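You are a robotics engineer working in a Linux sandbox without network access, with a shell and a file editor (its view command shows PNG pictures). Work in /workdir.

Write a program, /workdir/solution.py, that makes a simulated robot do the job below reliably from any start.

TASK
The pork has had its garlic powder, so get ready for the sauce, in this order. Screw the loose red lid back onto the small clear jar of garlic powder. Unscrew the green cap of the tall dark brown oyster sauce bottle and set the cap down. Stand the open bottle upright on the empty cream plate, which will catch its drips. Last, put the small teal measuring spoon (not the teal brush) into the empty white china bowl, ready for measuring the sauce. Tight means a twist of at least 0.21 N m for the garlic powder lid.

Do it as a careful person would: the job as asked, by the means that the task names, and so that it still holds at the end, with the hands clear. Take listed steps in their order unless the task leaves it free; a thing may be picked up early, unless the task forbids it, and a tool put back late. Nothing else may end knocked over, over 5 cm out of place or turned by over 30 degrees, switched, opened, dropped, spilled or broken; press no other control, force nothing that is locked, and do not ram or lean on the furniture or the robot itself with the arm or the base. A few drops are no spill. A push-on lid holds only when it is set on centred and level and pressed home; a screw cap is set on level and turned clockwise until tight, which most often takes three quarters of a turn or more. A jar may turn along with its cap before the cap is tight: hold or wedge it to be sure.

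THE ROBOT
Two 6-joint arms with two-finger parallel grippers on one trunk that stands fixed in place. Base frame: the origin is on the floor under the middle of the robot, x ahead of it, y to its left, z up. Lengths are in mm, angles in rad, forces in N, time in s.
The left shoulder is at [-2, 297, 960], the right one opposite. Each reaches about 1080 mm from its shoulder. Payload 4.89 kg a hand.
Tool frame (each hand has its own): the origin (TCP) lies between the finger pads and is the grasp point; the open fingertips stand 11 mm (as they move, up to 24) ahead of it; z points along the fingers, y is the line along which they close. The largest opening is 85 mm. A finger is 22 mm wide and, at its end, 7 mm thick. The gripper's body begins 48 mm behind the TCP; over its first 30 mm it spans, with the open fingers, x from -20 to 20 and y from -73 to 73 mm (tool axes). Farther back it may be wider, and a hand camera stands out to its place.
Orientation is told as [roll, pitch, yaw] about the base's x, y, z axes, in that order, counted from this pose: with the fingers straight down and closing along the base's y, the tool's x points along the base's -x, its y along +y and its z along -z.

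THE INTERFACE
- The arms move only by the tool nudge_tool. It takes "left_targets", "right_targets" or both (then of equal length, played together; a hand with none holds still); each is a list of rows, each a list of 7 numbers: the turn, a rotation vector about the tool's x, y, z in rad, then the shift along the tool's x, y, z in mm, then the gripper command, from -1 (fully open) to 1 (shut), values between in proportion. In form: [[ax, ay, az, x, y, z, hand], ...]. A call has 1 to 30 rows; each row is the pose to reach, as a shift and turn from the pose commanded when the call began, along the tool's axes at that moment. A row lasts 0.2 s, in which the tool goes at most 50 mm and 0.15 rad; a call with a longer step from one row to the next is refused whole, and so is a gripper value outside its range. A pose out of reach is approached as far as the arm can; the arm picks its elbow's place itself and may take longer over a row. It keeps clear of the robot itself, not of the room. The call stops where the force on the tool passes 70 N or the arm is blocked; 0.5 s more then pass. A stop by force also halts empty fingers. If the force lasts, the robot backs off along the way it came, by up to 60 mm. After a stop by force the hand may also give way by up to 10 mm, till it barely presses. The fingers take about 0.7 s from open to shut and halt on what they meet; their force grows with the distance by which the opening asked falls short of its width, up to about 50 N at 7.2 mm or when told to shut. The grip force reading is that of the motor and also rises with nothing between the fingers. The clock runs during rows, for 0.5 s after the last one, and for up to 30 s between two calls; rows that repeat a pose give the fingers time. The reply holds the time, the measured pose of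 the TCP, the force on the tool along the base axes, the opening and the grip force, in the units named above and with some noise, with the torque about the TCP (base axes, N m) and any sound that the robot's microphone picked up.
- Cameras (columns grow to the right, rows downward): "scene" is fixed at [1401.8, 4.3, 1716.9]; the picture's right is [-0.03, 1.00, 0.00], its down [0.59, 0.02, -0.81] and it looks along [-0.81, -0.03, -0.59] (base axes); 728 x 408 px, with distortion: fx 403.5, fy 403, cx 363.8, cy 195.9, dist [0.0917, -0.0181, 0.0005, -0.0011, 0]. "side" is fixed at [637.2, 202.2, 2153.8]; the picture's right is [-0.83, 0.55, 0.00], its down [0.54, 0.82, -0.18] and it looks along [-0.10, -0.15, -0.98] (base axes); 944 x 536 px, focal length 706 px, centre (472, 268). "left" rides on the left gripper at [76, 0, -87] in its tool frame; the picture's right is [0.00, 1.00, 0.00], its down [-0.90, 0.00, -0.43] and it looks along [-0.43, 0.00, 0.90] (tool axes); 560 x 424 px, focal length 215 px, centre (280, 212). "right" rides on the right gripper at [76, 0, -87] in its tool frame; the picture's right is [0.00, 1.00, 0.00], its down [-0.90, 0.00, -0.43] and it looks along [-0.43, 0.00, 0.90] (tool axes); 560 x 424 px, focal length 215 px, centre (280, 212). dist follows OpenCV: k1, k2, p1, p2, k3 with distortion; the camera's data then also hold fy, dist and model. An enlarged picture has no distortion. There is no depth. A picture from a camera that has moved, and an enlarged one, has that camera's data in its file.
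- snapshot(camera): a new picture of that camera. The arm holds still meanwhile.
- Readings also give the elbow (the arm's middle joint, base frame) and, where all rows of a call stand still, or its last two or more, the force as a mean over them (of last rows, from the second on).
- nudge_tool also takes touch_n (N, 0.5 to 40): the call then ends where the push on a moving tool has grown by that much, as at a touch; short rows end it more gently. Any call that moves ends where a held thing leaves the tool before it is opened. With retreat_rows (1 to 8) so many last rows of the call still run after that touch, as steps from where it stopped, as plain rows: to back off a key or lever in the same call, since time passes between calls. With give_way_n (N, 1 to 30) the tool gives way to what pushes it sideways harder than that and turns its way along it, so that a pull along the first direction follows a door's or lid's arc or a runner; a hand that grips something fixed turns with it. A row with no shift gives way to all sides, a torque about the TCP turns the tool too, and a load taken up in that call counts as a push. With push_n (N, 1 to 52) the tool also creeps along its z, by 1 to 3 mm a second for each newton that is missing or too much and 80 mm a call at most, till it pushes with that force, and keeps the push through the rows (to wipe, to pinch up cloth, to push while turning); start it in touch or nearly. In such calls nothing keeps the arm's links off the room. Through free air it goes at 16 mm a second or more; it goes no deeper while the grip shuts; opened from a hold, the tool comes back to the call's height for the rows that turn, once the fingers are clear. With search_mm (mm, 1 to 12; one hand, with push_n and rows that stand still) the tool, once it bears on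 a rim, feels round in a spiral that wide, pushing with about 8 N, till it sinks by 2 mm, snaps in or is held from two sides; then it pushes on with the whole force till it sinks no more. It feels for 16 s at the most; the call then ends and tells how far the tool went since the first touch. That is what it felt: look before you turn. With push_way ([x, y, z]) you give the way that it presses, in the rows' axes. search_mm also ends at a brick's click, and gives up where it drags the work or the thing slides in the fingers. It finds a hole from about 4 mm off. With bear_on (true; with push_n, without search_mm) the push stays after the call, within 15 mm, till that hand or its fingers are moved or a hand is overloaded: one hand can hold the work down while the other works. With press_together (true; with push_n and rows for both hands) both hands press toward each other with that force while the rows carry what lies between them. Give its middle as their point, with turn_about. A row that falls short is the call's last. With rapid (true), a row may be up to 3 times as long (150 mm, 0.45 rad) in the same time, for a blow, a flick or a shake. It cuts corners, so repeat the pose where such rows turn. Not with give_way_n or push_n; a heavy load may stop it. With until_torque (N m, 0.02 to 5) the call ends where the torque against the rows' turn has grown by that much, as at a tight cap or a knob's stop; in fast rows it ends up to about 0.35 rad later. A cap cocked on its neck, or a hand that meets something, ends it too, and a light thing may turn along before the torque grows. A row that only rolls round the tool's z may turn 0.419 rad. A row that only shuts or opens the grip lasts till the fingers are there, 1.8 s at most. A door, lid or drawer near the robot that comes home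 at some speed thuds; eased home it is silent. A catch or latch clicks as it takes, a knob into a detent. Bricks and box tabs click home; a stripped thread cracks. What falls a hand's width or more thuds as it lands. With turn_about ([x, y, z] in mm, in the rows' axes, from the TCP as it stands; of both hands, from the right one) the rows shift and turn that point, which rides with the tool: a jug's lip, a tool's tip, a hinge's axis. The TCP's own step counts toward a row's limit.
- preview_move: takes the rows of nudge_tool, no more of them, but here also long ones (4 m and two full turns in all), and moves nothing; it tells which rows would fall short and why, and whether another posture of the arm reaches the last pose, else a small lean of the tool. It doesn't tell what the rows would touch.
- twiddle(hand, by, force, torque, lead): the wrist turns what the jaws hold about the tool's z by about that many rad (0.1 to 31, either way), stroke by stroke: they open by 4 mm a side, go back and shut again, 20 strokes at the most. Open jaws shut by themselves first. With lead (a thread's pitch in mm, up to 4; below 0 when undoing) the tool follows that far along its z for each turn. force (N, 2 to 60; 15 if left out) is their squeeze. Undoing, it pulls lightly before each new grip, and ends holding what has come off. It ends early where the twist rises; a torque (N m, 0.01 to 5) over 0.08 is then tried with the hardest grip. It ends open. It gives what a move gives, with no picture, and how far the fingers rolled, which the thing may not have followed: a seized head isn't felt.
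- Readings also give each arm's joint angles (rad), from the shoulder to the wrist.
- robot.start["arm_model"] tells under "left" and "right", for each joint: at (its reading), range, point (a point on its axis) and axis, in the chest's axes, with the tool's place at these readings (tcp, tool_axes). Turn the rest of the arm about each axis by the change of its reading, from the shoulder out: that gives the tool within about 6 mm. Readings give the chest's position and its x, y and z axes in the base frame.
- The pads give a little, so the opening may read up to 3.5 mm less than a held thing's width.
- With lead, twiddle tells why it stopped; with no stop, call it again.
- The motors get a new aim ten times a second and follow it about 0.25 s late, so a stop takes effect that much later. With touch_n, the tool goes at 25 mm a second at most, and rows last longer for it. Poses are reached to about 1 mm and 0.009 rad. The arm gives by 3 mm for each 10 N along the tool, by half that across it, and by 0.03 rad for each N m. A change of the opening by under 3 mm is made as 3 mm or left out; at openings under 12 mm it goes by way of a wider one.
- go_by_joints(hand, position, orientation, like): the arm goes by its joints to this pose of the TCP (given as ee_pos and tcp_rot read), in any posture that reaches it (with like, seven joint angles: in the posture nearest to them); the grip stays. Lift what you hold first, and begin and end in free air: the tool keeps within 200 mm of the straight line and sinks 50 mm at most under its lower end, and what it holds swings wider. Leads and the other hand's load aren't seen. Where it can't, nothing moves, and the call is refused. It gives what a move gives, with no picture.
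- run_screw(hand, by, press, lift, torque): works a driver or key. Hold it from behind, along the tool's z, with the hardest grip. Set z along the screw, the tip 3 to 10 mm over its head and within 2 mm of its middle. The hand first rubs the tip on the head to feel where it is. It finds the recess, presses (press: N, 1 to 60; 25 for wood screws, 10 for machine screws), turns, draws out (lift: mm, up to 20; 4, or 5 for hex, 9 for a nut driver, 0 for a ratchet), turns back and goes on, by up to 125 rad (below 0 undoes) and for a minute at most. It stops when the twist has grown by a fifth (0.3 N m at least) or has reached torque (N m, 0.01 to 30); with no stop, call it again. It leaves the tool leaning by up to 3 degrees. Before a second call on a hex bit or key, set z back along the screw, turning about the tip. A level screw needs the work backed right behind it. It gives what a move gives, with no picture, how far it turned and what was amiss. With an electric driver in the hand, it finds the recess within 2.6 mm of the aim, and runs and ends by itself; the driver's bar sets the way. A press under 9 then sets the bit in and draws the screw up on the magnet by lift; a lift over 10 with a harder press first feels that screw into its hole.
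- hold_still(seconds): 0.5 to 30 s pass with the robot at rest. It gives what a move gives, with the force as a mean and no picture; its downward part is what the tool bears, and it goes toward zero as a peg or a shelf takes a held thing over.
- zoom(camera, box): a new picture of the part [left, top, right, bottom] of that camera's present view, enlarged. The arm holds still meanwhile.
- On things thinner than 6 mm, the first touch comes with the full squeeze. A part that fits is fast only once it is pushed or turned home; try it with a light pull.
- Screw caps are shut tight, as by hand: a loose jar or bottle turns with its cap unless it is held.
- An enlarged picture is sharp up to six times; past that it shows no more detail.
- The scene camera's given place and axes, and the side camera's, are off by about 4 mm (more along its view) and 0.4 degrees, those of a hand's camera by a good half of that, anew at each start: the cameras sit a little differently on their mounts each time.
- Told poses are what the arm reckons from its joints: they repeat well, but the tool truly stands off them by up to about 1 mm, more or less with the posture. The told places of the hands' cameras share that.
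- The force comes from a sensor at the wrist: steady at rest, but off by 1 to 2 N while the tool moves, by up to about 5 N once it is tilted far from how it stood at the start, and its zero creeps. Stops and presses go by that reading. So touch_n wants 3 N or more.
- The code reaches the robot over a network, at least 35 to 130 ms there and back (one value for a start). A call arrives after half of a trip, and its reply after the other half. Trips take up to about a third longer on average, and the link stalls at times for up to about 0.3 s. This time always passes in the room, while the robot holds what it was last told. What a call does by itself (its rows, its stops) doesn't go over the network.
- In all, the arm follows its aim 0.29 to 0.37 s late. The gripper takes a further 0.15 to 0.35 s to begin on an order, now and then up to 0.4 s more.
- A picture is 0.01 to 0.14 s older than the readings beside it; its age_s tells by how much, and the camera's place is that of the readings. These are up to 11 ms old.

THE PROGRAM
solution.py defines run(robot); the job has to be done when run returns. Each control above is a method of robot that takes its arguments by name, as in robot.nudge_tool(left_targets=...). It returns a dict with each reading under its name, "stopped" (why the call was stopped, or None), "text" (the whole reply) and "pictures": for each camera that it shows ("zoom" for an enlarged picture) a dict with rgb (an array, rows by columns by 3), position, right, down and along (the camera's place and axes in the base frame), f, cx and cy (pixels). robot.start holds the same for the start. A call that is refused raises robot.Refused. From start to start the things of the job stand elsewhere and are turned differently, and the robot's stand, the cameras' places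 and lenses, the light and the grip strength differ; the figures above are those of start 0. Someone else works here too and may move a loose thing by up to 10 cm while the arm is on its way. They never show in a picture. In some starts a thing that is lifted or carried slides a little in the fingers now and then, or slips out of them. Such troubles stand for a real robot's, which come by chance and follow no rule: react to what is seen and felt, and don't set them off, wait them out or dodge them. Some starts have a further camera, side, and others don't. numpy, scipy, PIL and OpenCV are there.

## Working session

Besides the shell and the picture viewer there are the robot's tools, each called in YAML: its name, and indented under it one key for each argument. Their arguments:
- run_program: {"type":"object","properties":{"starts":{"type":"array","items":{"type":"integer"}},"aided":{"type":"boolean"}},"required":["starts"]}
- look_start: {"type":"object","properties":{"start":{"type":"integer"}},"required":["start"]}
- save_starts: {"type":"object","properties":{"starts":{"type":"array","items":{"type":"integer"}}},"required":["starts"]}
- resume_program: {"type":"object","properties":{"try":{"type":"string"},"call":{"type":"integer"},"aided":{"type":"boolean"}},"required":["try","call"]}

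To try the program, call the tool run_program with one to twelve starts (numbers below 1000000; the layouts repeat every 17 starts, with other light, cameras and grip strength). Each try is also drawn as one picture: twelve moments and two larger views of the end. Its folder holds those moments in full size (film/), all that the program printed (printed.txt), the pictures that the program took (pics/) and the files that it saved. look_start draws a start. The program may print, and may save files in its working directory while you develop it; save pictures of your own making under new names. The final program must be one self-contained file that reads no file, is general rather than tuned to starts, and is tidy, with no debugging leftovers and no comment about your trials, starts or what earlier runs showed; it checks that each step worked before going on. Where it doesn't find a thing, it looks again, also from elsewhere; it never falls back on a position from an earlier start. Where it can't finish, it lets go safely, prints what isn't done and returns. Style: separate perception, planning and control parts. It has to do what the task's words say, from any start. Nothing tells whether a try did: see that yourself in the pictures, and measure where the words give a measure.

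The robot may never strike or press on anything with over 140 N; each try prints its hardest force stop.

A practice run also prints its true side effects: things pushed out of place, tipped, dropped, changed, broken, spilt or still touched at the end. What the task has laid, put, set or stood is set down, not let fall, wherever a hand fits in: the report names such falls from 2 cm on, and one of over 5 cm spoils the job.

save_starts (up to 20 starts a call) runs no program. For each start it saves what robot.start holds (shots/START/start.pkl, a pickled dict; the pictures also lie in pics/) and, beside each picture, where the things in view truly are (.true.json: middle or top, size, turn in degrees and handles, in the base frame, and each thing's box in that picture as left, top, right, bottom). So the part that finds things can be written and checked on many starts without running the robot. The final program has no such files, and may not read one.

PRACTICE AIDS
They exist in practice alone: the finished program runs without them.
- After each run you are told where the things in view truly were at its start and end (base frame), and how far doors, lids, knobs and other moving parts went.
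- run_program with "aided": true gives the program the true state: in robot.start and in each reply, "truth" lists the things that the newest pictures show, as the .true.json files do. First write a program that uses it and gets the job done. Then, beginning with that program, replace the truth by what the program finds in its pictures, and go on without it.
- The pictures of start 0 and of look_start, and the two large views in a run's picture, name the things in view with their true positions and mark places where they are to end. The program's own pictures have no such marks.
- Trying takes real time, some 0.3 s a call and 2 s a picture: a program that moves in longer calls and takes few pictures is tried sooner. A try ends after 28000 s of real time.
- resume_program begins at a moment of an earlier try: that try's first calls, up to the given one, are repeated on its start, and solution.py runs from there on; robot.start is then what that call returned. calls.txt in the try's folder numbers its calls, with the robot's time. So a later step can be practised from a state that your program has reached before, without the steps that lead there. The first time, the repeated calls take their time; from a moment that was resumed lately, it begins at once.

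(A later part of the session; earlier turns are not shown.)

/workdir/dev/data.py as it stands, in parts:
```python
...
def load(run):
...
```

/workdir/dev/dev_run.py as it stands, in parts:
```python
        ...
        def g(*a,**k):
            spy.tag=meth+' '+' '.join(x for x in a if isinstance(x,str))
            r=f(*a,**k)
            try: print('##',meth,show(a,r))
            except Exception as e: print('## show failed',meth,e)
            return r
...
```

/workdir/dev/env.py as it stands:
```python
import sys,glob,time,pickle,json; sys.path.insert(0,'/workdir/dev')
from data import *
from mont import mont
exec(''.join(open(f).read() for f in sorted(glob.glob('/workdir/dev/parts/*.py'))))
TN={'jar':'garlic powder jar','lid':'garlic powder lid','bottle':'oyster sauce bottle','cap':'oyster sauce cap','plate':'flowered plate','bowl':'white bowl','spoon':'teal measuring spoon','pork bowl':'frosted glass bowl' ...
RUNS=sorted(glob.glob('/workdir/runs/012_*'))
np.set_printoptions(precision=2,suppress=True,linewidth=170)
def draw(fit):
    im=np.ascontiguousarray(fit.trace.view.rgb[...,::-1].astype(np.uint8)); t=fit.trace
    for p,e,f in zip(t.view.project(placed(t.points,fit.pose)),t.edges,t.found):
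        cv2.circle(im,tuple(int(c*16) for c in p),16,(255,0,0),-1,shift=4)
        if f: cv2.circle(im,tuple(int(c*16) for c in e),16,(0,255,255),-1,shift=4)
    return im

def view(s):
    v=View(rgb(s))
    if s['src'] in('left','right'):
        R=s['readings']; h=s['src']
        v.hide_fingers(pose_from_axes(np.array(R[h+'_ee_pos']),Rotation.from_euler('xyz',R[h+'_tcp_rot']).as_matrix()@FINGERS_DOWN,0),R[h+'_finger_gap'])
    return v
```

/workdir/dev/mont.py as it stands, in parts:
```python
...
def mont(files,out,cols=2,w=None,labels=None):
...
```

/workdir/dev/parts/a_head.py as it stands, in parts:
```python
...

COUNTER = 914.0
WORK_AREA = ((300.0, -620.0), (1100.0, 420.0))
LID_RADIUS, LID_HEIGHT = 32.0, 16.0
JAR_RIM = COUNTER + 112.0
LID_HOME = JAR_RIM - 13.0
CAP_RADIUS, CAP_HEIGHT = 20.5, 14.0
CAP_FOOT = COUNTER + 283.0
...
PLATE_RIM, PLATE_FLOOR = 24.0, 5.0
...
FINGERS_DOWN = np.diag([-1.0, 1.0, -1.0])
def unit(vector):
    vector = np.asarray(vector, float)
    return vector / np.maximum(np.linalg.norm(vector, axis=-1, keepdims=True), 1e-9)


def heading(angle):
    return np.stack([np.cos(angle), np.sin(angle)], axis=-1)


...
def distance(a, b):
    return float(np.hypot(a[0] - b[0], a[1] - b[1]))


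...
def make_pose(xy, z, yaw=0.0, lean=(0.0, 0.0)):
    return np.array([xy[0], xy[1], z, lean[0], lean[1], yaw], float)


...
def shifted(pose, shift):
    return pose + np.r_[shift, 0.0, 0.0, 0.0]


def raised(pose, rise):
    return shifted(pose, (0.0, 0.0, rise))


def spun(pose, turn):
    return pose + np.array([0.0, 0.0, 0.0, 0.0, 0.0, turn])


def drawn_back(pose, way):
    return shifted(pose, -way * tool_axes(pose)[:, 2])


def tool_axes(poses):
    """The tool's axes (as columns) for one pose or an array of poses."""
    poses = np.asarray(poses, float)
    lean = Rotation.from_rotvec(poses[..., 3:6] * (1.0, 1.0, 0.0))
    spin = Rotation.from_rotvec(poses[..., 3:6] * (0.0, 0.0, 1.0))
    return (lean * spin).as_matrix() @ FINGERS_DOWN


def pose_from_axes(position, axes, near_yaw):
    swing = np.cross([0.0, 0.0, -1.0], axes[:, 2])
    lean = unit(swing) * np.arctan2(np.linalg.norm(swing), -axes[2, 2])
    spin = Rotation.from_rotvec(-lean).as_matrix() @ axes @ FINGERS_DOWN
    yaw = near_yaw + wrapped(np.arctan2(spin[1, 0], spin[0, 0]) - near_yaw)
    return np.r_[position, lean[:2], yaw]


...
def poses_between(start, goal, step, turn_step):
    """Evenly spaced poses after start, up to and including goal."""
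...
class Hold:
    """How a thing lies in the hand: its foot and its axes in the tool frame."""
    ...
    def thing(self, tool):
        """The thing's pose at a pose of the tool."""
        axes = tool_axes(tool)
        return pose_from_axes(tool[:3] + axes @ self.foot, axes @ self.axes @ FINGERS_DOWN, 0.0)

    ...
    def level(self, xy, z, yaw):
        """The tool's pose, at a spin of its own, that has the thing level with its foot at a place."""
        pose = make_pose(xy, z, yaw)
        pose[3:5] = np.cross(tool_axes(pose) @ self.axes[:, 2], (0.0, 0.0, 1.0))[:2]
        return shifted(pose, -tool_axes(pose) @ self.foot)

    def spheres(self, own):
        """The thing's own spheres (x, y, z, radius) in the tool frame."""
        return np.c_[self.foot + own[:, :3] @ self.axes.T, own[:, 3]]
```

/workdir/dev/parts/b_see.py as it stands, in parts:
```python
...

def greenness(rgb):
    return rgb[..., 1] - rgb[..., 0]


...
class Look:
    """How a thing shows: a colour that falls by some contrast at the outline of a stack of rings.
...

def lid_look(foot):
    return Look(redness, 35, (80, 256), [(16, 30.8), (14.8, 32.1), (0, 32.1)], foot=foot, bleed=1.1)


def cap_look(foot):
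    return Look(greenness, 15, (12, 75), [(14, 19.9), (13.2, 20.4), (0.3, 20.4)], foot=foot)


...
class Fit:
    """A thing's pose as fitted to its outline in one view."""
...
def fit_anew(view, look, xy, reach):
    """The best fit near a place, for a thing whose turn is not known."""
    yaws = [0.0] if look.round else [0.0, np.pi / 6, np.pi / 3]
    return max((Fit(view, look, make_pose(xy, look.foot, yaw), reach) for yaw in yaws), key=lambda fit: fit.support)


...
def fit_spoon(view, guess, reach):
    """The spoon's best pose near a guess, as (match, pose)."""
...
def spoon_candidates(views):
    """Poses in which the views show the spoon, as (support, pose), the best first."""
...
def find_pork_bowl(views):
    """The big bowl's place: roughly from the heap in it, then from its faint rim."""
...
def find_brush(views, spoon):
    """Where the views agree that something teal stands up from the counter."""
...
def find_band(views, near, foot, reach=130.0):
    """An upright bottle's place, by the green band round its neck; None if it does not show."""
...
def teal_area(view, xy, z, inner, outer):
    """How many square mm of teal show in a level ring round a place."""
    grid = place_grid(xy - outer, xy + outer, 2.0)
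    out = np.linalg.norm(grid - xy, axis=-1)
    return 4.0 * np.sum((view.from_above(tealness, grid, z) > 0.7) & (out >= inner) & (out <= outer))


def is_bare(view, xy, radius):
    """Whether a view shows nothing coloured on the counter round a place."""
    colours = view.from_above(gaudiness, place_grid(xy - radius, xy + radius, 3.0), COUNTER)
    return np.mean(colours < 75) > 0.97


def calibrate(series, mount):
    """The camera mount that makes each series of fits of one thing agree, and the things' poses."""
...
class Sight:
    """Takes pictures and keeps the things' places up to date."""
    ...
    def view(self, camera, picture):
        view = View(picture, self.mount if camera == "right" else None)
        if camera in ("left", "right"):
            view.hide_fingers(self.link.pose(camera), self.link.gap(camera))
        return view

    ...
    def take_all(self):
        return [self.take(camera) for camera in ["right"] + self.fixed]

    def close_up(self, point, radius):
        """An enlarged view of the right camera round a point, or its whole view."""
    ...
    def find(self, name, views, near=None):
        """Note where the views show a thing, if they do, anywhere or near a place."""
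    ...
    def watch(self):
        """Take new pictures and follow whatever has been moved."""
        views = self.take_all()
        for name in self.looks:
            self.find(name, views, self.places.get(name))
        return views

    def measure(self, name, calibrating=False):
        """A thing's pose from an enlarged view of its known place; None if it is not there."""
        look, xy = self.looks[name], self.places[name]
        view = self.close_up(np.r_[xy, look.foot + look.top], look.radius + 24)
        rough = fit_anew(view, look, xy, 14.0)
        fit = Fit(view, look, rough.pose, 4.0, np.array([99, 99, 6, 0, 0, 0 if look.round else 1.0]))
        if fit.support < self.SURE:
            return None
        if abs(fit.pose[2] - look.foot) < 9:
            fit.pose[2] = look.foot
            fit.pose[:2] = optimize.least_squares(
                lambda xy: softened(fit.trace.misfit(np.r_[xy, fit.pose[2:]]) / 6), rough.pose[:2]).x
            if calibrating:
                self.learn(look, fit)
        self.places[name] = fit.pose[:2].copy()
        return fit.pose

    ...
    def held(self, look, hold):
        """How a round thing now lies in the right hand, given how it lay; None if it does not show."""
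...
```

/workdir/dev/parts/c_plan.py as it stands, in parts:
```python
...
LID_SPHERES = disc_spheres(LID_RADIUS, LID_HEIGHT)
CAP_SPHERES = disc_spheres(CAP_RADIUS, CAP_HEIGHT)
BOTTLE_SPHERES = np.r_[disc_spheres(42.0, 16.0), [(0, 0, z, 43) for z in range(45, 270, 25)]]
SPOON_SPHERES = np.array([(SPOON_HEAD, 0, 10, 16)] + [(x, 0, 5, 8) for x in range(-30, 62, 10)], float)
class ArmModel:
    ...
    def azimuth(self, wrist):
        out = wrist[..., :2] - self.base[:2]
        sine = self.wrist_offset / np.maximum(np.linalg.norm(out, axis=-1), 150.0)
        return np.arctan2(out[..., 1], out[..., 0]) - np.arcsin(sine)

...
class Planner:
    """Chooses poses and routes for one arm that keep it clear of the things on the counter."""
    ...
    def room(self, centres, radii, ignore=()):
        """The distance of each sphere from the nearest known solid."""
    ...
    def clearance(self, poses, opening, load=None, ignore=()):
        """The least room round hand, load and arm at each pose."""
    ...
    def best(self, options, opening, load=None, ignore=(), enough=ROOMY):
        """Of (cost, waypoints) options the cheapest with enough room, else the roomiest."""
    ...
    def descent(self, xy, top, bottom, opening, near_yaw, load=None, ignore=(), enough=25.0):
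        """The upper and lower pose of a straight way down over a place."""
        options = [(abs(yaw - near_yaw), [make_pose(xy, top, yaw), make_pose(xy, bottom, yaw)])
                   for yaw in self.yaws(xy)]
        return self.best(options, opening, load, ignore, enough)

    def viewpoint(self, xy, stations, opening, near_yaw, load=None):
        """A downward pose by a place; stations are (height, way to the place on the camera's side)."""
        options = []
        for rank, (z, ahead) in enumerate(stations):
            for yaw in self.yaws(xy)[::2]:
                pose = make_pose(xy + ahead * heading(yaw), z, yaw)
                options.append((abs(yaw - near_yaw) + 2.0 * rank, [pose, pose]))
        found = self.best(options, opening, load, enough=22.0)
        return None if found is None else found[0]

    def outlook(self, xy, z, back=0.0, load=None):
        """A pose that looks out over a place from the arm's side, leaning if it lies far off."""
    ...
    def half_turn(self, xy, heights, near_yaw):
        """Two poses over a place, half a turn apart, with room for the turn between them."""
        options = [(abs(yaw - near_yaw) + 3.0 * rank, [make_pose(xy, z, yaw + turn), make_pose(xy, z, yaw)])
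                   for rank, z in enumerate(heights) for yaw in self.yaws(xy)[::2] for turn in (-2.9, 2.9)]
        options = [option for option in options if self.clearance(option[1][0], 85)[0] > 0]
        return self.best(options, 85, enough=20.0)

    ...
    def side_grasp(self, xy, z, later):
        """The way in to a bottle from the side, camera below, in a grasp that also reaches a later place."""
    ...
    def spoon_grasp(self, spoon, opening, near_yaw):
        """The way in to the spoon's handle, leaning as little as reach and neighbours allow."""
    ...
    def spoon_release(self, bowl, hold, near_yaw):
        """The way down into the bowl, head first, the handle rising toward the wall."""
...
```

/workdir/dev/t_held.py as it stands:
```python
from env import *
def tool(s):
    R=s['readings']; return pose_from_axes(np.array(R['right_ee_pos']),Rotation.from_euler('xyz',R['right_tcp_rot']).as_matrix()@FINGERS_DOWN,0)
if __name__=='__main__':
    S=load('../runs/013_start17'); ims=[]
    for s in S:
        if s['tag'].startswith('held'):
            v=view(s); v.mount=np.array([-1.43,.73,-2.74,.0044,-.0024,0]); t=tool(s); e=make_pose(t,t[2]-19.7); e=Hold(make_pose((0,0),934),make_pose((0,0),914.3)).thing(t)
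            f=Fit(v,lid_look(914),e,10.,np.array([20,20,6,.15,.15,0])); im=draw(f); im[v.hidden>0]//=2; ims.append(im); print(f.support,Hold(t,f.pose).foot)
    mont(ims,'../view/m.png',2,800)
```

```bash
cd /workdir/dev; cat > t_red.py <<'E'
from t_held import *
P,M,pose=pickle.load(open('tuned.pkl','rb'))
red0=redness
D={r:load(r) for r in RUNS}
V={r:[view(s) for s in D[r] if s['tag'] in ['lid_high','lid_a','lid_b'] and s['src']=='right'] for r in RUNS}
S13=load('../runs/013_start17')
for cap in (256,110,95):
  col=lambda rgb,cap=cap: np.minimum(red0(rgb),cap)
  for bleed in ((1.1,) if cap==256 else (1.1,1.5,1.9)):
    look=Look(col,35,(80,256),[(16,30.8),(14.8,32.1),(0,32.1)],bleed=bleed)
    errs=[];zs=[];sup=[];me=[]
    for r in RUNS:
        T=D[r][-1]['truth']; fits=[]
        for v in V[r]:
            v.mount=np.zeros(6)
            f=fit_anew(v,look,np.array(T[TN['lid']]['centre'][:2]),10); f=Fit(v,look,f.pose,4,np.array([99,99,6,0,0,0])); f.pose[2]=914; fits.append(f); sup.append(f.support)
        m,ps=calibrate([fits],np.zeros(6)); errs.append(ps[0][:2]-pose[r,'lid'][:2]); me.append(m[:3]-M[r][:3])
    out=[]
    for s in S13:
        if s['tag'].startswith('held'):
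            v=view(s); v.mount=np.array([-1.43,.73,-2.74,.0044,-.0024,0]); t=tool(s); e=Hold(make_pose((0,0),934),make_pose((0,0),914.3)).thing(t)
            f=Fit(v,look,e,10.,np.array([20,20,6,.15,.15,0])); g=Fit(v,look,np.r_[f.pose[:2],e[2:]],3.); out.append((round(f.support,2),Hold(t,f.pose).foot,Hold(t,g.pose).foot[:2]))
    print(cap,bleed,'rms',np.sqrt(np.mean(np.square(errs),0)),'mount bias',np.mean(me,0),'sd',np.std(me,0),'sup',round(min(sup),2),out)
E
python3 t_red.py
```

```text
256 1.1 rms [0.04 0.07] mount bias [-0.06  0.05  0.26] sd [0.34 0.27 0.48] sup 0.93 [(np.float64(0.75), array([-10.18,  -0.31,  23.99]), array([-10.3,   0.5])), (np.float64(0.81), array([-1.31,  0.56, 19.19]), array([-1.78,  0.43]))]
110 1.1 rms [0.05 0.07] mount bias [-0.05  0.01  0.66] sd [0.35 0.27 0.34] sup 0.96 [(np.float64(0.72), array([-9.9 , -0.34, 23.65]), array([-10.52,   1.49])), (np.float64(0.83), array([-1.22,  0.52, 19.  ]), array([-1.77,  0.39]))]
110 1.5 rms [0.06 0.07] mount bias [-0.06  0.    0.11] sd [0.35 0.25 0.56] sup 0.96 [(np.float64(0.7), array([-10.17,  -0.3 ,  24.01]), array([-10.39,   0.67])), (np.float64(0.81), array([-1.36,  0.51, 19.19]), array([-1.88,  0.49]))]
110 1.9 rms [0.07 0.07] mount bias [-0.05 -0.   -0.34] sd [0.36 0.25 0.83] sup 0.96 [(np.float64(0.7), array([-10.4 ,  -0.29,  24.31]), array([-10.53,   0.77])), (np.float64(0.81), array([-1.64,  0.55, 19.57]), array([-1.93,  0.53]))]
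95 1.1 rms [0.05 0.06] mount bias [-0.04  0.01  0.94] sd [0.36 0.28 0.32] sup 0.98 [(np.float64(0.43), array([-5.77, -2.87, 19.62]), array([-2.43, -0.52])), (np.float64(0.79), array([-1.01,  0.52, 18.69]), array([-1.71,  0.36]))]
95 1.5 rms [0.05 0.06] mount bias [-0.04 -0.01  0.33] sd [0.35 0.26 0.39] sup 0.98 [(np.float64(0.46), array([-5.79, -2.81, 19.47]), array([-2.22, -0.54])), (np.float64(0.8), array([-1.21,  0.52, 18.96]), array([-1.85,  0.47]))]
95 1.9 rms [0.06 0.06] mount bias [-0.04 -0.02 -0.15] sd [0.35 0.25 0.63] sup 0.98 [(np.float64(0.44), array([-5.86, -2.78, 19.43]), array([-2.02, -0.6 ])), (np.float64(0.8), array([-1.39,  0.53, 19.21]), array([-1.94,  0.51]))]
```

```bash
cd /workdir; grep -ih "reach\|short\|blocked" runs/*/printed.txt | cut -c1-420 | head -12; grep -h "STOP [^N]" runs/*/printed.txt | sed 's/.*STOP//' | cut -c1-200 | sed 's/[0-9]\+/N/g' | sort | uniq -c | sort -rn | head; cat runs/013_start17/calls.txt | head -5; ls runs/013_start17
```

```text
right hand would fall short: row 1 (row 1: the arm would meet the robot's body; short by 22.0 mm and 0.122 rad; no clear posture reaches the last pose from here; it does with the tool turned by [0.087, 0.07, 0.244] rad about the base axes) dict_keys(['stopped', 'text', 'right hand would fall short', 'truth', 'pictures'])
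right hand would fall short: row 1 (row 1: the arm would meet the robot's body; short by 24.0 mm and 0.07 rad; no clear posture reaches the last pose from here; it does with the tool turned by [-0.175, 0.087, -0.175] rad about the base axes) dict_keys(['stopped', 'text', 'right hand would fall short', 'truth', 'pictures'])
     15  stopped in row N (right hand): the force on the tool changed by as much as was asked; the commanded pose now lies on the row's line, as far along as the tool got
      2  stopped in row N (right hand): the torque grew by the amount asked; the commanded pose is now the measured one
      1  stopped in row N (right hand): the force on the tool passed its limit at N N (the readings are from after the stop); the commanded pose is now the measured one
      1  stopped in row N (left hand): the force on the tool changed by as much as was asked; the commanded pose now lies on the row's line, as far along as the tool got
1 0.1 s snapshot
2 2.1 s nudge_tool
3 4.2 s nudge_tool
4 4.2 s snapshot
5 4.3 s snapshot
calls.txt
film
film.png
pics
printed.txt
shots.pkl
solution.py
```

```bash
cd /workdir/dev
cat > parts/d_ctl.py <<'E'

# ======================================================================================
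# Control
# ======================================================================================

class Setback(Exception):
    """A step did not work; it may be tried again."""


class Link:
    """The robot's controls, with the newest readings kept."""

    def __init__(self, robot):
        self.robot = robot
        self.readings = robot.start

    def call(self, control, **arguments):
        try:
            reply = getattr(self.robot, control)(**arguments)
        except self.robot.Refused as refusal:
            raise Setback(f"{control} was refused: {refusal}") from refusal
        if "left_ee_pos" in reply:
            self.readings = reply
        return reply

    def pose(self, side, near_yaw=0.0):
        axes = Rotation.from_euler("xyz", self.readings[f"{side}_tcp_rot"]).as_matrix() @ FINGERS_DOWN
        return pose_from_axes(np.array(self.readings[f"{side}_ee_pos"], float), axes, near_yaw)

    def gap(self, side):
        return float(self.readings[f"{side}_finger_gap"])


class Hand:
    """Moves one arm; keeps track of the pose that it was last told and of what it carries."""

    def __init__(self, link, side, planner):
        self.link, self.side, self.plan = link, side, planner
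        self.opening = WIDE_OPEN
        self.told = link.pose(side)
        self.hold, self.load, self.width = None, None, 0.0

    def reading(self, name):
        return np.array(self.link.readings[f"{self.side}_{name}"], float)

    @property
    def pose(self):
        return self.link.pose(self.side, self.told[5])

    @property
    def gap(self):
        return self.link.gap(self.side)

    @property
    def force(self):
        return self.reading("ft_force")

    @property
    def torque(self):
        return self.reading("ft_torque")

    def rows(self, poses):
        axes = tool_axes(self.told)
        turns = Rotation.from_matrix(axes.T @ tool_axes(poses)).as_rotvec()
        shifts = (poses[:, :3] - self.told[:3]) @ axes
        return np.c_[turns, shifts, np.full(len(poses), 1 - 2 * self.opening / WIDE_OPEN)].tolist()

    def play(self, poses, **options):
        """Run through poses; returns why the arm stopped early, or None."""
        poses, stopped = np.atleast_2d(poses), None
        while len(poses) and not stopped:
            turned = np.linalg.norm(poses[:, 3:] - self.told[3:], axis=1)
            count = max(1, min(30, int(np.argmax(np.r_[turned, np.inf] > 2.8))))
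            part, poses = poses[:count], poses[count:]
            stopped = self.link.call("nudge_tool", **{f"{self.side}_targets": self.rows(part)}, **options)["stopped"]
            self.told = self.told_after(part, stopped)
            if self.hold is not None and self.gap < 0.5 * self.width:
                self.hold, self.load = None, None
                raise Setback(f"what the {self.side} hand held has slipped out")
        return stopped

    def told_after(self, poses, stopped):
        """The commanded pose after a call: its last, the measured one, or the nearest on its way."""
        if not stopped:
            return poses[-1].copy()
        if "line" not in stopped:
            return self.pose
        way = np.concatenate([poses_between(a, b, 0.1, 0.002) for a, b in zip([self.told, *poses], poses)])
        return way[np.argmin(np.linalg.norm((way - self.pose) * (1, 1, 1, 30, 30, 30), axis=1))]

    def go(self, goal, step=40.0, turn_step=0.14, **options):
        return self.play(poses_between(self.told, goal, step, turn_step), **options)

    def feel(self, goal, force=4.0, step=4.0):
        """Go toward a pose; returns whether the hand touched something on the way."""
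        return self.go(goal, step, touch_n=force) is not None

    def travel(self, goal, step=40.0, ignore=()):
        """Go to a pose by a route that is clear of the known things."""
        if goal is None:
            raise Setback(f"no pose with room for the {self.side} hand")
        route = self.plan.route(self.told, goal, self.gap, self.load, ignore)
        if route is None:
            raise Setback(f"no clear way for the {self.side} hand")
        legs = [poses_between(a, b, step, 0.14) for a, b in zip([self.told] + route, route)
                if np.abs(b - a).max() > 1e-6]
        stopped = self.play(np.concatenate(legs)) if legs else None
        if stopped or np.linalg.norm(self.pose[:3] - goal[:3]) > 15:
            self.told = self.pose
            raise Setback(f"the {self.side} hand did not get to its pose: {stopped}")

    def grip(self, opening):
        """Set the fingers' opening; 0 squeezes whatever is between them, any other lets it go."""
        if opening or self.hold is None:
            self.hold, self.load = None, None
        if opening != self.opening:
            self.opening = opening
            self.play(self.told)

    def rest(self, pose=None):
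        """Stand still, here or at a pose close by, so that force and torque are read as means."""
        return self.play(np.tile(self.told if pose is None else pose, (4, 1)))

    def take(self, thing, spheres):
        """Note that the hand carries a thing that now has a pose."""
        self.hold, self.width = Hold(self.pose, thing), self.gap
        self.load = self.hold.spheres(spheres)

    def withdraw(self, way):
        """Let go of anything but a load, and draw back along the fingers if they are near something."""
        if self.hold is None and self.opening == 0:
            self.grip(min(self.gap + 18, WIDE_OPEN))
        if self.told[2] < COUNTER + 60 or self.plan.clearance(self.told, self.gap, self.load)[0] < 12:
            self.go(drawn_back(self.told, way), 15.0)
E
python3 - <<'E'
import re
p='parts/a_head.py'; s=open(p).read()
s=s.replace("COUNTER = 914.0\n","COUNTER = 914.0\nWIDE_OPEN = 85.0\n")
open(p,'w').write(s)
E
sed -n 1,60p hooks.py | head -5
```

```text
# ---------------- development hooks (never in the final program) ----------------
import json as _json, pickle as _pickle, os as _os
class Spy:
```

```bash
cd /workdir/dev; cat > parts/e_job.py <<'E'

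# ======================================================================================
# The steps of the job
# ======================================================================================

class Bench:
    """The hands and the sight, with the ways of looking and handling that the steps share."""

    PARK = make_pose((380, 380), 1330)
    LOOKOUTS = [make_pose((590, -130), 1310), make_pose((480, -20), 1330, 0.5),
                make_pose((620, -330), 1290, 0.0, (0.0, -0.3)), make_pose((560, -60), 1290, 0.6, (0.17, -0.25))]

    def __init__(self, robot):
        self.link = Link(robot)
        self.sight = Sight(self.link)
        self.places = self.sight.places
        chest = np.array(robot.start["chest position"], float)
        self.left, self.right = (Hand(self.link, side, Planner(robot.start["arm_model"][side], chest, self.places))
                                 for side in ("left", "right"))
        self.free_place, self.misses = None, 0

    def survey(self):
        """Find the things from above, from further lookouts while any is missing."""
        self.left.travel(self.PARK)
        views = self.sight.overviews
        for lookout in self.LOOKOUTS:
            self.right.travel(lookout)
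            views += self.sight.take_all()
            missing = [name for name in self.sight.looks if name not in self.places and not self.sight.find(name, views)]
            self.places["pork bowl"] = find_pork_bowl(views)
            if not missing and self.places["pork bowl"] is not None:
                break
        if missing:
            raise Setback(f"the {missing[0]} is nowhere to be seen")
        self.free_place = self.places["lid"]

    def search(self, name):
        """Look for a thing that is not where it was: from here, then from the lookouts."""
        views = self.sight.take_all()
        for lookout in self.LOOKOUTS:
            if self.sight.find(name, views):
                return
            self.right.travel(lookout)
            views = self.sight.take_all() + views[:1]
        if not self.sight.find(name, views):
            raise Setback(f"the {name} is nowhere to be seen")

    def locate(self, name, viewpoint, calibrating=False):
        """A thing's pose, measured from the pose that viewpoint gives for its place."""
        for _ in range(3):
            if name in self.places:
                self.right.travel(viewpoint(self.places[name]))
                pose = self.sight.measure(name, calibrating)
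                if pose is not None:
                    return pose
            self.search(name)
        raise Setback(f"the {name} does not show clearly")

    def confirm(self, name, within, sure=Sight.SURE):
        """Measure a thing once more from where the hand is; it must not have moved."""
        before = self.places[name]
        pose = self.sight.measure(name, sure=sure)
        if pose is None or distance(pose, before) > within:
            raise Setback(f"the {name} is no longer where it was")
        return pose

    def pick_disc(self, name, spheres, depth):
        """Pick up the lid or the cap where it lies, with the TCP so far over its foot."""
        hand, radius = self.right, self.sight.looks[name].radius
        hand.grip(min(WIDE_OPEN, 2 * radius + 24))
        thing = self.locate(name, lambda xy: hand.plan.viewpoint(
            xy, [(1030, 0), (1100, 0), (1200, 0), (1260, -40)], hand.gap, hand.told[5]))
        way = hand.plan.descent(thing[:2], thing[2] + depth + 45, thing[2] + depth, hand.gap,
                                hand.told[5] + 1.1 * self.misses)
        if way is None:
            raise Setback(f"no room for the hand at the {name}")
        hand.travel(way[0])
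        thing = self.confirm(name, 6.0)
        self.misses += 1
        if hand.feel(make_pose(thing, thing[2] + depth, hand.told[5]), 5.0):
            raise Setback(f"the fingers touched something beside the {name}")
        hand.grip(0)
        if abs(hand.gap - 2 * radius) > 6:
            raise Setback(f"the fingers missed the {name}")
        self.misses = 0
        self.sight.forget(name)
        hand.take(thing, spheres)
        hand.go(raised(hand.told, 22), 20.0)

    def set_down(self):
        """Set the right hand's load down on a bare part of the counter; returns the place."""
        hand, view = self.right, self.sight.take("scene")
        opening = min(hand.gap + 18, WIDE_OPEN)
        nearby = [self.free_place] + [self.free_place + way * heading(angle) for way in (30, 60, 90, 120)
                                      for angle in np.arange(12) * np.pi / 6]
        way = hand.plan.put_down([xy for xy in nearby if is_bare(view, xy, 30)], hand.hold, opening, hand.load)
        if way is None:
            raise Setback("no free place on the counter")
        hand.travel(way[0], 30.0)
        if not hand.feel(raised(way[1], -12), 4.0, 3.0):
            raise Setback("the load did not reach the counter")
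        place = hand.hold.thing(hand.pose)[:2]
        hand.grip(opening)
        hand.go(drawn_back(hand.told, 50), 20.0)
        return place


class JarClosing:
    """Sets the lid on the jar and screws it tight; the jar is kept from turning by pressing it down."""

    GRASP_DEPTH = 20.0
    LOOSE_OPENING = 77.0
    GIVE = 0.43
    LIGHT_PUSH, HARD_PUSH = 22.0, 43.0
    SNUG, TIGHT, ENOUGH = 0.15, 0.31, 0.27
    LEAST_TURN = 2.2

    def __init__(self, bench):
        self.bench, self.hand, self.sight = bench, bench.right, bench.sight
        self.open_look = self.sight.looks["jar"]
        self.seated, self.turned = False, 0.0
        self.grasp, self.foot = None, LID_HOME

    def __call__(self):
        if self.seated:
            self.return_to_lid()
        else:
            if self.hand.hold is None:
                self.pick_lid()
            self.seat_lid()
        self.tighten()

    def pick_lid(self):
        self.sight.looks["lid"] = lid_look(COUNTER) if "lid" not in self.sight.looks else self.sight.looks["lid"]
        self.hand.grip(WIDE_OPEN)
        if not self.sight.calibrated():
            self.calibrate()
        self.sight.watch()
        self.bench.pick_disc("lid", LID_SPHERES, self.GRASP_DEPTH)

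    def calibrate(self):
        """Learn the right camera's mount from the lid, seen from high up and from opposite sides."""
        bench, hand = self.bench, self.hand
        stations = [(1200, 0), (1260, 0), (1260, -60)]
        lid = bench.locate("lid", lambda xy: hand.plan.viewpoint(xy, stations, WIDE_OPEN, 0.0), True)
        for pose in hand.plan.half_turn(lid[:2], [1030, 1090, 1150, 1240], 0.3) or []:
            hand.travel(pose)
            if self.sight.measure("lid", True) is None:
                raise Setback("the lid is no longer where it was")

    def check_lid(self):
        """Measure how the lid now lies in the hand; one that lies askew is set down again."""
        hand = self.hand
        hold = self.sight.held(HELD_LID, hand.hold)
        if hold is None or hold.axes[2, 2] > -np.cos(0.3):
            self.bench.places["lid"] = self.bench.set_down()
            raise Setback("the lid did not lie well in the hand")
        hand.hold = hold

    def spins(self):
        span = self.hand.plan.stroke(self.bench.places["jar"], LID_HOME + self.GRASP_DEPTH, self.LOOSE_OPENING,
                                     2.6, ignore=("jar",))
        if span is None:
            raise Setback("no room to turn the lid")
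        return span

    def seat_lid(self):
        """Lower the lid over the jar's neck, shifting it toward wherever it lands on the rim."""
        bench, hand = self.bench, self.hand
        stations = [(JAR_RIM + rise, ahead) for rise, ahead in ((49, 66), (49, 40), (94, 66), (154, 66), (230, 40))]
        jar = bench.locate("jar", lambda xy: hand.plan.viewpoint(xy, stations, hand.gap, self.spins()[1], hand.load), True)
        self.check_lid()
        low, high = self.spins()
        yaw = float(np.clip(hand.told[5], min(low + 0.4, high), high))
        hand.travel(hand.hold.level(jar, JAR_RIM + 12, yaw), 25.0)
        aim, step, last = jar[:2].copy(), 0.9, np.zeros(2)
        for _ in range(6):
            self.check_lid()
            hand.go(hand.hold.level(aim, JAR_RIM + 5, yaw), 5.0)
            hand.rest()
            free_force, free_torque = hand.force, hand.torque
            if not hand.feel(hand.hold.level(aim, LID_HOME - 3, yaw)):
                hand.go(raised(hand.told, 35), 10.0)
                raise Setback("there is no jar under the lid")
            if hand.hold.thing(hand.pose)[2] < JAR_RIM - 6:
                return self.bear_on(aim)
            hand.rest(raised(hand.told, -8 * self.GIVE))
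            toward = self.contact_side(hand.force - free_force, hand.torque - free_torque)
            hand.go(hand.hold.level(aim, JAR_RIM + 7, yaw), 5.0)
            step *= 0.6 if toward @ last < -0.3 else 1.3
            aim, last = aim + step * toward, toward
        raise Setback("the lid does not sink onto the jar's neck")

    def contact_side(self, force, torque):
        """The level direction from the lid's middle to where it bears on the rim."""
        tool = self.hand.pose
        torque = 1000 * torque - np.cross(self.hand.hold.thing(tool)[:3] - tool[:3], force)
        return unit([-torque[1], torque[0]])

    def bear_on(self, xy):
        """Count the lid as seated if the neck bears a push on it."""
        hand = self.hand
        self.bench.places["jar"], self.grasp, self.foot = xy, hand.hold, hand.hold.thing(hand.pose)[2]
        if not self.press(self.LIGHT_PUSH) or np.linalg.norm(hand.torque[:2]) > 0.026 * hand.force[2]:
            hand.go(hand.hold.level(xy, JAR_RIM + 20, hand.told[5]), 5.0)
            raise Setback("the lid does not bear on the jar's neck")
        hand.hold, hand.load = None, None
        self.sight.looks["jar"] = lid_look(LID_HOME)
        self.seated, self.turned = True, 0.0

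    def return_to_lid(self):
        """Find the lid on the jar again and take it."""
        hand = self.hand
        hand.grip(self.LOOSE_OPENING)
        try:
            jar = self.bench.locate("jar", lambda xy: hand.plan.viewpoint(
                xy, [(JAR_RIM + rise, 0) for rise in (70, 130, 230)], hand.gap, self.spins()[1]))
        except Setback:
            self.seated, self.sight.looks["jar"] = False, self.open_look
            raise
        hand.travel(make_pose(jar, JAR_RIM + 45, self.spins()[1]))
        if hand.feel(make_pose(jar, self.foot + self.GRASP_DEPTH, hand.told[5]), 5.0):
            raise Setback("the fingers touched the lid from above")
        self.take_lid()

    def take_lid(self):
        self.hand.grip(0)
        if abs(self.hand.gap - 2 * LID_RADIUS) > 5:
            raise Setback("the fingers missed the lid on the jar")
        self.grasp = Hold(self.hand.told, make_pose(self.bench.places["jar"], self.foot))

    def pressed(self, yaw, push):
        """The pose that turns the lid to a spin and presses the jar to the counter."""
        return self.grasp.level(self.bench.places["jar"], self.foot - self.GIVE * push, yaw)

    def press(self, push):
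        """Press down with a force; returns whether it is felt."""
        hand = self.hand
        for _ in range(2):
            hand.go(self.pressed(hand.told[5], push), 5.0)
            missing = push - hand.force[2]
            if abs(missing) < 4 or missing > 0.7 * push:
                break
            self.foot -= np.clip(self.GIVE * missing, -4.0, 4.0)
        return missing < 0.4 * push

    def turn(self, yaw, push, pace, **options):
        """Turn the lid to a spin under a push; returns whether the twist stopped it."""
        start = self.hand.told[5]
        if not self.press(push):
            raise Setback("the lid does not bear the hand's push")
        yaws = np.linspace(start, yaw, int(abs(yaw - start) / pace) + 2)[1:]
        stopped = self.hand.play([self.pressed(yaw, push) for yaw in yaws], **options)
        self.turned += start - self.hand.told[5]
        if stopped and "torque" not in stopped:
            raise Setback(f"the hand was stopped at the lid: {stopped}")
        return stopped is not None

    def let_go(self):
        self.hand.go(self.pressed(self.hand.told[5], 0.0), 6.0)
        self.hand.grip(self.LOOSE_OPENING)

    def regrip(self, yaw):
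        self.let_go()
        self.foot = float(np.clip(self.foot, LID_HOME, LID_HOME + 3))
        self.hand.go(make_pose(self.bench.places["jar"], self.foot + self.GRASP_DEPTH, yaw))
        self.take_lid()

    def tighten(self):
        hand = self.hand
        low, high = self.spins()
        snug, push = False, self.HARD_PUSH
        while self.turned < 5 * np.pi and push < 55:
            if hand.told[5] < low + min(0.4, (high - low) / 2):
                self.regrip(high)
            if not snug:
                snug = self.turn(low, self.LIGHT_PUSH, 0.1, until_torque=self.SNUG)
            elif self.turned < self.LEAST_TURN:
                self.unwind(low, high)
                raise Setback("the lid went on cocked")
            elif self.wring(max(low, hand.told[5] - 0.7), push):
                return self.finish()
            else:
                push += 3
        raise Setback("the lid does not get tight")

    def wring(self, yaw, push):
        """Turn on slowly under a hard push; returns whether the twist shows that the lid is tight."""
        self.let_go_of_twist()
        idle = self.hand.torque[2]
        return self.turn(yaw, push, 0.04, until_torque=self.TIGHT) or self.hand.torque[2] - idle > self.ENOUGH

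    def let_go_of_twist(self):
        if self.hand.torque[2] > 0.08:
            self.regrip(self.spins()[1])
        self.hand.rest()

    def unwind(self, low, high):
        """Turn the lid back off its thread and lift it."""
        hand = self.hand
        while self.turned > -0.5:
            if hand.told[5] > high - 0.1:
                self.regrip(low)
            self.turn(min(high, hand.told[5] + self.turned + 0.6), self.LIGHT_PUSH, 0.1)
        self.seated, self.sight.looks["jar"] = False, self.open_look
        hand.go(self.pressed(hand.told[5], 0.0), 6.0)
        hand.take(make_pose(self.bench.places["jar"], self.foot), LID_SPHERES)
        hand.go(raised(hand.told, 30), 5.0)

    def finish(self):
        self.let_go()
        self.hand.go(raised(self.hand.told, 45), 20.0)
        self.bench.confirm("jar", 10.0)


class BottleWork:
    """Opens the bottle, held by the left hand, and stands it on the plate."""

    GRASP_HEIGHT = 186.0
    CAP_DEPTH = 21.0
    CAP_OPENING = 58.0
    LEAD = 3.3

    def __init__(self, bench):
        self.bench, self.left, self.right, self.sight = bench, bench.left, bench.right, bench.sight
        self.places = bench.places
        self.floor = COUNTER

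    def locate_cap(self):
        stations = [(CAP_FOOT + 63, ahead) for ahead in (-30, -60, -90)]
        plan = self.right.plan
        return self.bench.locate("bottle", lambda xy: plan.viewpoint(xy, stations, WIDE_OPEN, float(plan.arm.azimuth(xy))))

    def grasp(self, xy, confirm):
        """Take the upright bottle from the side, after confirming that it is still there."""
        hand = self.left
        way = hand.plan.side_grasp(xy, self.floor + self.GRASP_HEIGHT, self.places["plate"])
        if way is None:
            raise Setback("no room for the left hand at the bottle")
        hand.grip(WIDE_OPEN)
        hand.travel(way[0])
        confirm()
        if hand.feel(way[1], 6.0, 5.0):
            hand.go(way[0], 20.0)
            raise Setback("the fingers touched something on the way to the bottle")
        hand.grip(0)
        if not 58 < hand.gap < 78:
            raise Setback("the fingers missed the bottle")
        hand.take(make_pose(xy, self.floor), BOTTLE_SPHERES)

    def cap_spins(self, xy):
        return self.right.plan.stroke(xy, CAP_FOOT + self.CAP_DEPTH + 35, self.CAP_OPENING, 3.0, ignore=("bottle",))

    def carry(self, xy, rise):
        """Lift the bottle and take it over a place."""
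        hand = self.left
        foot = hand.hold.thing(hand.told)
        hand.go(raised(hand.told, COUNTER + rise - foot[2]), 12.0)
        hand.travel(shifted(hand.told, np.r_[xy - foot[:2], 0.0]), 18.0, ignore=("bottle", "plate"))
        self.places["bottle"] = np.array(xy)

    def lower(self, floor):
        """Lower the bottle till it stands."""
        hand = self.left
        if not hand.feel(raised(hand.told, floor - 10 - hand.hold.thing(hand.told)[2]), 5.0, 3.0):
            raise Setback("the bottle did not come to stand")
        self.floor = floor

    def bring_in_reach(self):
        """Shift the bottle toward the free place if the right hand cannot get at its cap."""
        here = self.places["bottle"]
        if self.cap_spins(here) is not None:
            return
        places = [here + way * heading(angle) for way in range(20, 200, 15) for angle in np.arange(24) * np.pi / 12]
        toward = unit(self.bench.free_place - here)
        for xy in places:
            centres = BOTTLE_SPHERES[:, :3] + np.r_[xy, COUNTER]
            if (unit(xy - here) @ toward > 0.5 and self.cap_spins(xy + 8 * unit(here - xy)) is not None
                    and self.left.plan.room(centres, BOTTLE_SPHERES[:, 3], ("bottle",)).min() > 18):
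                self.carry(xy, 12.0)
                return self.lower(COUNTER)
        raise Setback("the cap is out of the right hand's reach")

    def unscrew(self):
        hand = self.right
        hand.grip(WIDE_OPEN)
        self.sight.watch()
        if self.left.hold is None:
            self.grasp(self.locate_cap()[:2], lambda: self.bench.confirm("bottle", 4.0))
        self.bring_in_reach()
        cap = self.locate_cap()
        span = self.cap_spins(cap[:2])
        if span is None:
            raise Setback("no room to turn the cap")
        grasp, stroke = make_pose(cap, CAP_FOOT + self.CAP_DEPTH, span[0]), span[1] - span[0]
        hand.travel(raised(grasp, 35))
        hand.grip(self.CAP_OPENING)
        if hand.feel(grasp, 6.0):
            raise Setback("the fingers touched the cap from above")
        for _ in range(int(4 * np.pi / stroke) + 1):
            hand.grip(0)
            if abs(hand.gap - 2 * CAP_RADIUS) > 6:
                raise Setback("the fingers missed the cap")
            if hand.go(raised(spun(grasp, stroke), self.LEAD * stroke / (2 * np.pi)), turn_step=0.12):
                raise Setback("the hand was stopped at the cap")
            if not hand.feel(raised(hand.told, 24), 6.0, 3.0):
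                hand.take(make_pose(hand.pose, hand.pose[2] - self.CAP_DEPTH), CAP_SPHERES)
                del self.sight.looks["bottle"]
                return
            hand.grip(self.CAP_OPENING)
            grasp[2] = min(grasp[2] + 1.0, CAP_FOOT + self.CAP_DEPTH + 2)
            hand.go(grasp)
        raise Setback("the cap does not come off")

    def set_cap_down(self):
        bench = self.bench
        self.sight.looks["cap"] = cap_look(COUNTER)
        if self.right.hold is None:
            bench.pick_disc("cap", CAP_SPHERES, self.CAP_DEPTH + 3)
            self.sight.looks["cap"] = cap_look(COUNTER)
        self.places["cap"] = bench.set_down()
        self.right.grip(WIDE_OPEN)
        bench.confirm("cap", 25.0)

    def find_open_bottle(self):
        """Look for the open bottle from the lookouts and note its place."""
        for lookout in self.bench.LOOKOUTS[::-1]:
            self.right.travel(lookout)
            xy = find_band(self.sight.take_all(), self.places["bottle"], self.floor)
            if xy is not None:
                self.places["bottle"] = xy
                return xy
        raise Setback("the open bottle does not show upright")

    def stand_on_plate(self):
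        bench, hand = self.bench, self.left
        if hand.hold is None:
            self.grasp(self.find_open_bottle(), lambda: None)
        plate = bench.locate("plate", lambda xy: self.right.plan.outlook(xy, 1300, 270))
        self.carry(plate[:2], PLATE_RIM + 14)
        bench.confirm("plate", 10.0, 0.35)
        self.lower(COUNTER + PLATE_FLOOR)
        hand.grip(WIDE_OPEN)
        hand.go(drawn_back(hand.told, 115), 20.0)
        bottle = find_band(self.sight.take_all(), plate[:2], self.floor)
        if bottle is None or distance(bottle, bench.confirm("plate", 15.0, 0.35)) > 22:
            raise Setback("the bottle does not show on the plate")
        hand.travel(bench.PARK)

    def let_go(self):
        """Stand the bottle where it is, if it is held, and take the left hand away."""
        if self.left.hold is not None:
            self.left.feel(raised(self.left.told, COUNTER - 8 - self.left.hold.thing(self.left.told)[2]), 5.0, 3.0)
            self.left.grip(WIDE_OPEN)
            self.left.go(drawn_back(self.left.told, 115), 20.0)
        self.left.travel(self.bench.PARK)


class SpoonPlacing:
    """Puts the measuring spoon into the bowl."""

    OPENING = 26.0

    def __init__(self, bench):
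        self.bench, self.hand, self.sight = bench, bench.right, bench.sight

    def __call__(self):
        if self.hand.hold is None:
            self.pick(self.locate())
        self.put()

    def locate(self):
        """The spoon's pose, looked for where the overviews showed it, then in new ones."""
        bench, hand = self.bench, self.hand
        hand.grip(WIDE_OPEN)
        views = self.sight.overviews
        for lookout in bench.LOOKOUTS[2::-1]:
            for _, guess in spoon_candidates(views)[:2]:
                hand.travel(hand.plan.outlook(guess[:2], 1110))
                fresh = self.sight.watch()
                for support, near in spoon_candidates(fresh[:1])[:1]:
                    match, spoon = fit_spoon(self.sight.close_up(near[:3], 90), near, 9.0)
                    if match > 0.4:
                        bench.places["brush"] = find_brush(views[:3] + fresh, spoon)
                        return spoon
            hand.travel(lookout)
            views = self.sight.take_all()
        raise Setback("the spoon is nowhere to be seen")

    def pick(self, spoon):
        hand = self.hand
        way = hand.plan.spoon_grasp(spoon, self.OPENING, hand.told[5])
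        if way is None:
            raise Setback("no room for the hand at the spoon")
        hand.grip(self.OPENING)
        hand.travel(way[0])
        match, again = fit_spoon(self.sight.close_up(spoon[:3], 90), spoon, 6.0)
        if match < 0.2:
            raise Setback("the spoon is no longer where it was")
        hand.go(drawn_back(way[1], 25))
        hand.feel(drawn_back(way[1], -10), 4.0, 3.0)
        hand.grip(0)
        if not 4 < hand.gap < 16:
            raise Setback("the fingers missed the spoon")
        hand.take(spoon, SPOON_SPHERES)
        hand.go(way[0], 15.0)

    def put(self):
        bench, hand = self.bench, self.hand

        def hover(xy):
            way = hand.plan.spoon_release(xy, hand.hold, hand.told[5])
            return None if way is None else way[0]

        bowl = bench.locate("bowl", hover)
        way = hand.plan.spoon_release(bowl[:2], hand.hold, hand.told[5])
        if way is None:
            raise Setback("no room for the hand in the bowl")
        hand.travel(way[0], 25.0)
        hand.feel(raised(way[1], -6), 3.5, 3.0)
        hand.grip(self.OPENING)
        hand.go(raised(hand.told, 110), 20.0)
        hand.grip(WIDE_OPEN)
        hand.travel(hand.plan.outlook(bowl[:2], 1150))
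        if teal_area(self.sight.take("right"), bowl[:2], COUNTER + 40, 0, 80) < 700:
            raise Setback("the spoon does not show in the bowl")


def attempt(bench, step, tries=5):
    """Do a step, backing off and trying again after a setback; returns the last setback if all fail."""
    for count in range(tries):
        try:
            if count:
                bench.right.withdraw(50.0)
                if bench.left.hold is None:
                    bench.left.withdraw(110.0)
            return step()
        except Setback as setback:
            trouble = setback
    return trouble


def run(robot):
    bench = Bench(robot)
    bottle = BottleWork(bench)
    steps = [("finding the things", bench.survey),
             ("screwing the lid onto the garlic powder jar", JarClosing(bench)),
             ("unscrewing the oyster sauce cap", bottle.unscrew),
             ("setting the cap down", bottle.set_cap_down),
             ("standing the bottle on the plate", bottle.stand_on_plate),
             ("putting the spoon into the bowl", SpoonPlacing(bench))]
    for index, (_, step) in enumerate(steps):
        trouble = attempt(bench, step)
        if trouble is not None:
            print(f"Not done: {'; '.join(name for name, _ in steps[index:])} ({trouble}).")
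            bench.right.withdraw(50.0)
            if bench.right.hold is not None:
                attempt(bench, lambda: bench.set_down() is None or None, 2)
            attempt(bench, bottle.let_go, 2)
            break
    attempt(bench, lambda: bench.right.travel(bench.LOOKOUTS[0]), 2)
E
python3 - <<'E'
p='parts/b_see.py'; s=open(p).read()
s=s.replace('''def greenness(rgb):''','''def ruddiness(rgb):
    """Like redness, but alike for a red thing's pale and deep parts."""
    return np.minimum(rgb[..., 0] - rgb[..., 1], 80)


def greenness(rgb):''')
s=s.replace('''def lid_look(foot):
    return Look(redness, 35, (80, 256), [(16, 30.8), (14.8, 32.1), (0, 32.1)], foot=foot, bleed=1.1)
''','''LID_RINGS = [(16, 30.8), (14.8, 32.1), (0, 32.1)]
HELD_LID = Look(ruddiness, 22, (55, 256), LID_RINGS, bleed=1.1)


def lid_look(foot):
    return Look(redness, 35, (80, 256), LID_RINGS, foot=foot, bleed=1.1)
''')
s=s.replace('''    def measure(self, name, calibrating=False):''','''    def forget(self, name):
        del self.looks[name], self.places[name]

    def calibrated(self):
        return any(len(fits) > 2 for _, fits in self.series)

    def measure(self, name, calibrating=False, sure=SURE):''')
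s=s.replace("        if fit.support < self.SURE:\n            return None\n        if abs(fit.pose[2]","        if fit.support < sure:\n            return None\n        if abs(fit.pose[2]")
open(p,'w').write(s)
p='parts/c_plan.py'; s=open(p).read()
s=s.replace('''    def viewpoint(self''','''    def put_down(self, places, hold, opening, load):
        """The way down that sets a load on the counter at the first of some places with room."""
        options = [(rank + abs(yaw - self.arm.azimuth(xy)), [hold.level(xy, COUNTER + rise, yaw) for rise in (25, 0)])
                   for rank, xy in enumerate(places) for yaw in self.yaws(xy)[::4]]
        return self.best(options, opening, load)

    def viewpoint(self''')
open(p,'w').write(s)
E
cat > t_red.py <<'E'
from t_held import *
S13=load('../runs/013_start17');ims=[]
for s in S13:
    if s['tag'].startswith('held'):
        v=view(s); v.mount=np.array([-1.43,.73,-2.74,.0044,-.0024,0]); t=tool(s); e=Hold(make_pose((0,0),934),make_pose((0,0),914.3)).thing(t)
        f=Fit(v,HELD_LID,e,10.,np.array([20,20,6,.15,.15,0])); g=Fit(v,HELD_LID,np.r_[f.pose[:2],e[2:]],3.); print((round(f.support,2),Hold(t,f.pose).foot,Hold(t,f.pose).axes[:,2]*57,Hold(t,g.pose).foot[:2])); ims.append(draw(f))
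mont(ims,'../view/m.png',2,700)
E
python3 t_red.py
```

```text
(np.float64(0.84), array([-0.97, -0.42, 18.59]), array([ -0.12,  -0.07, -57.  ]), array([-1.61, -0.42]))
(np.float64(0.88), array([-1.09,  0.47, 19.09]), array([  0.17,  -0.33, -57.  ]), array([-1.51,  0.42]))
```

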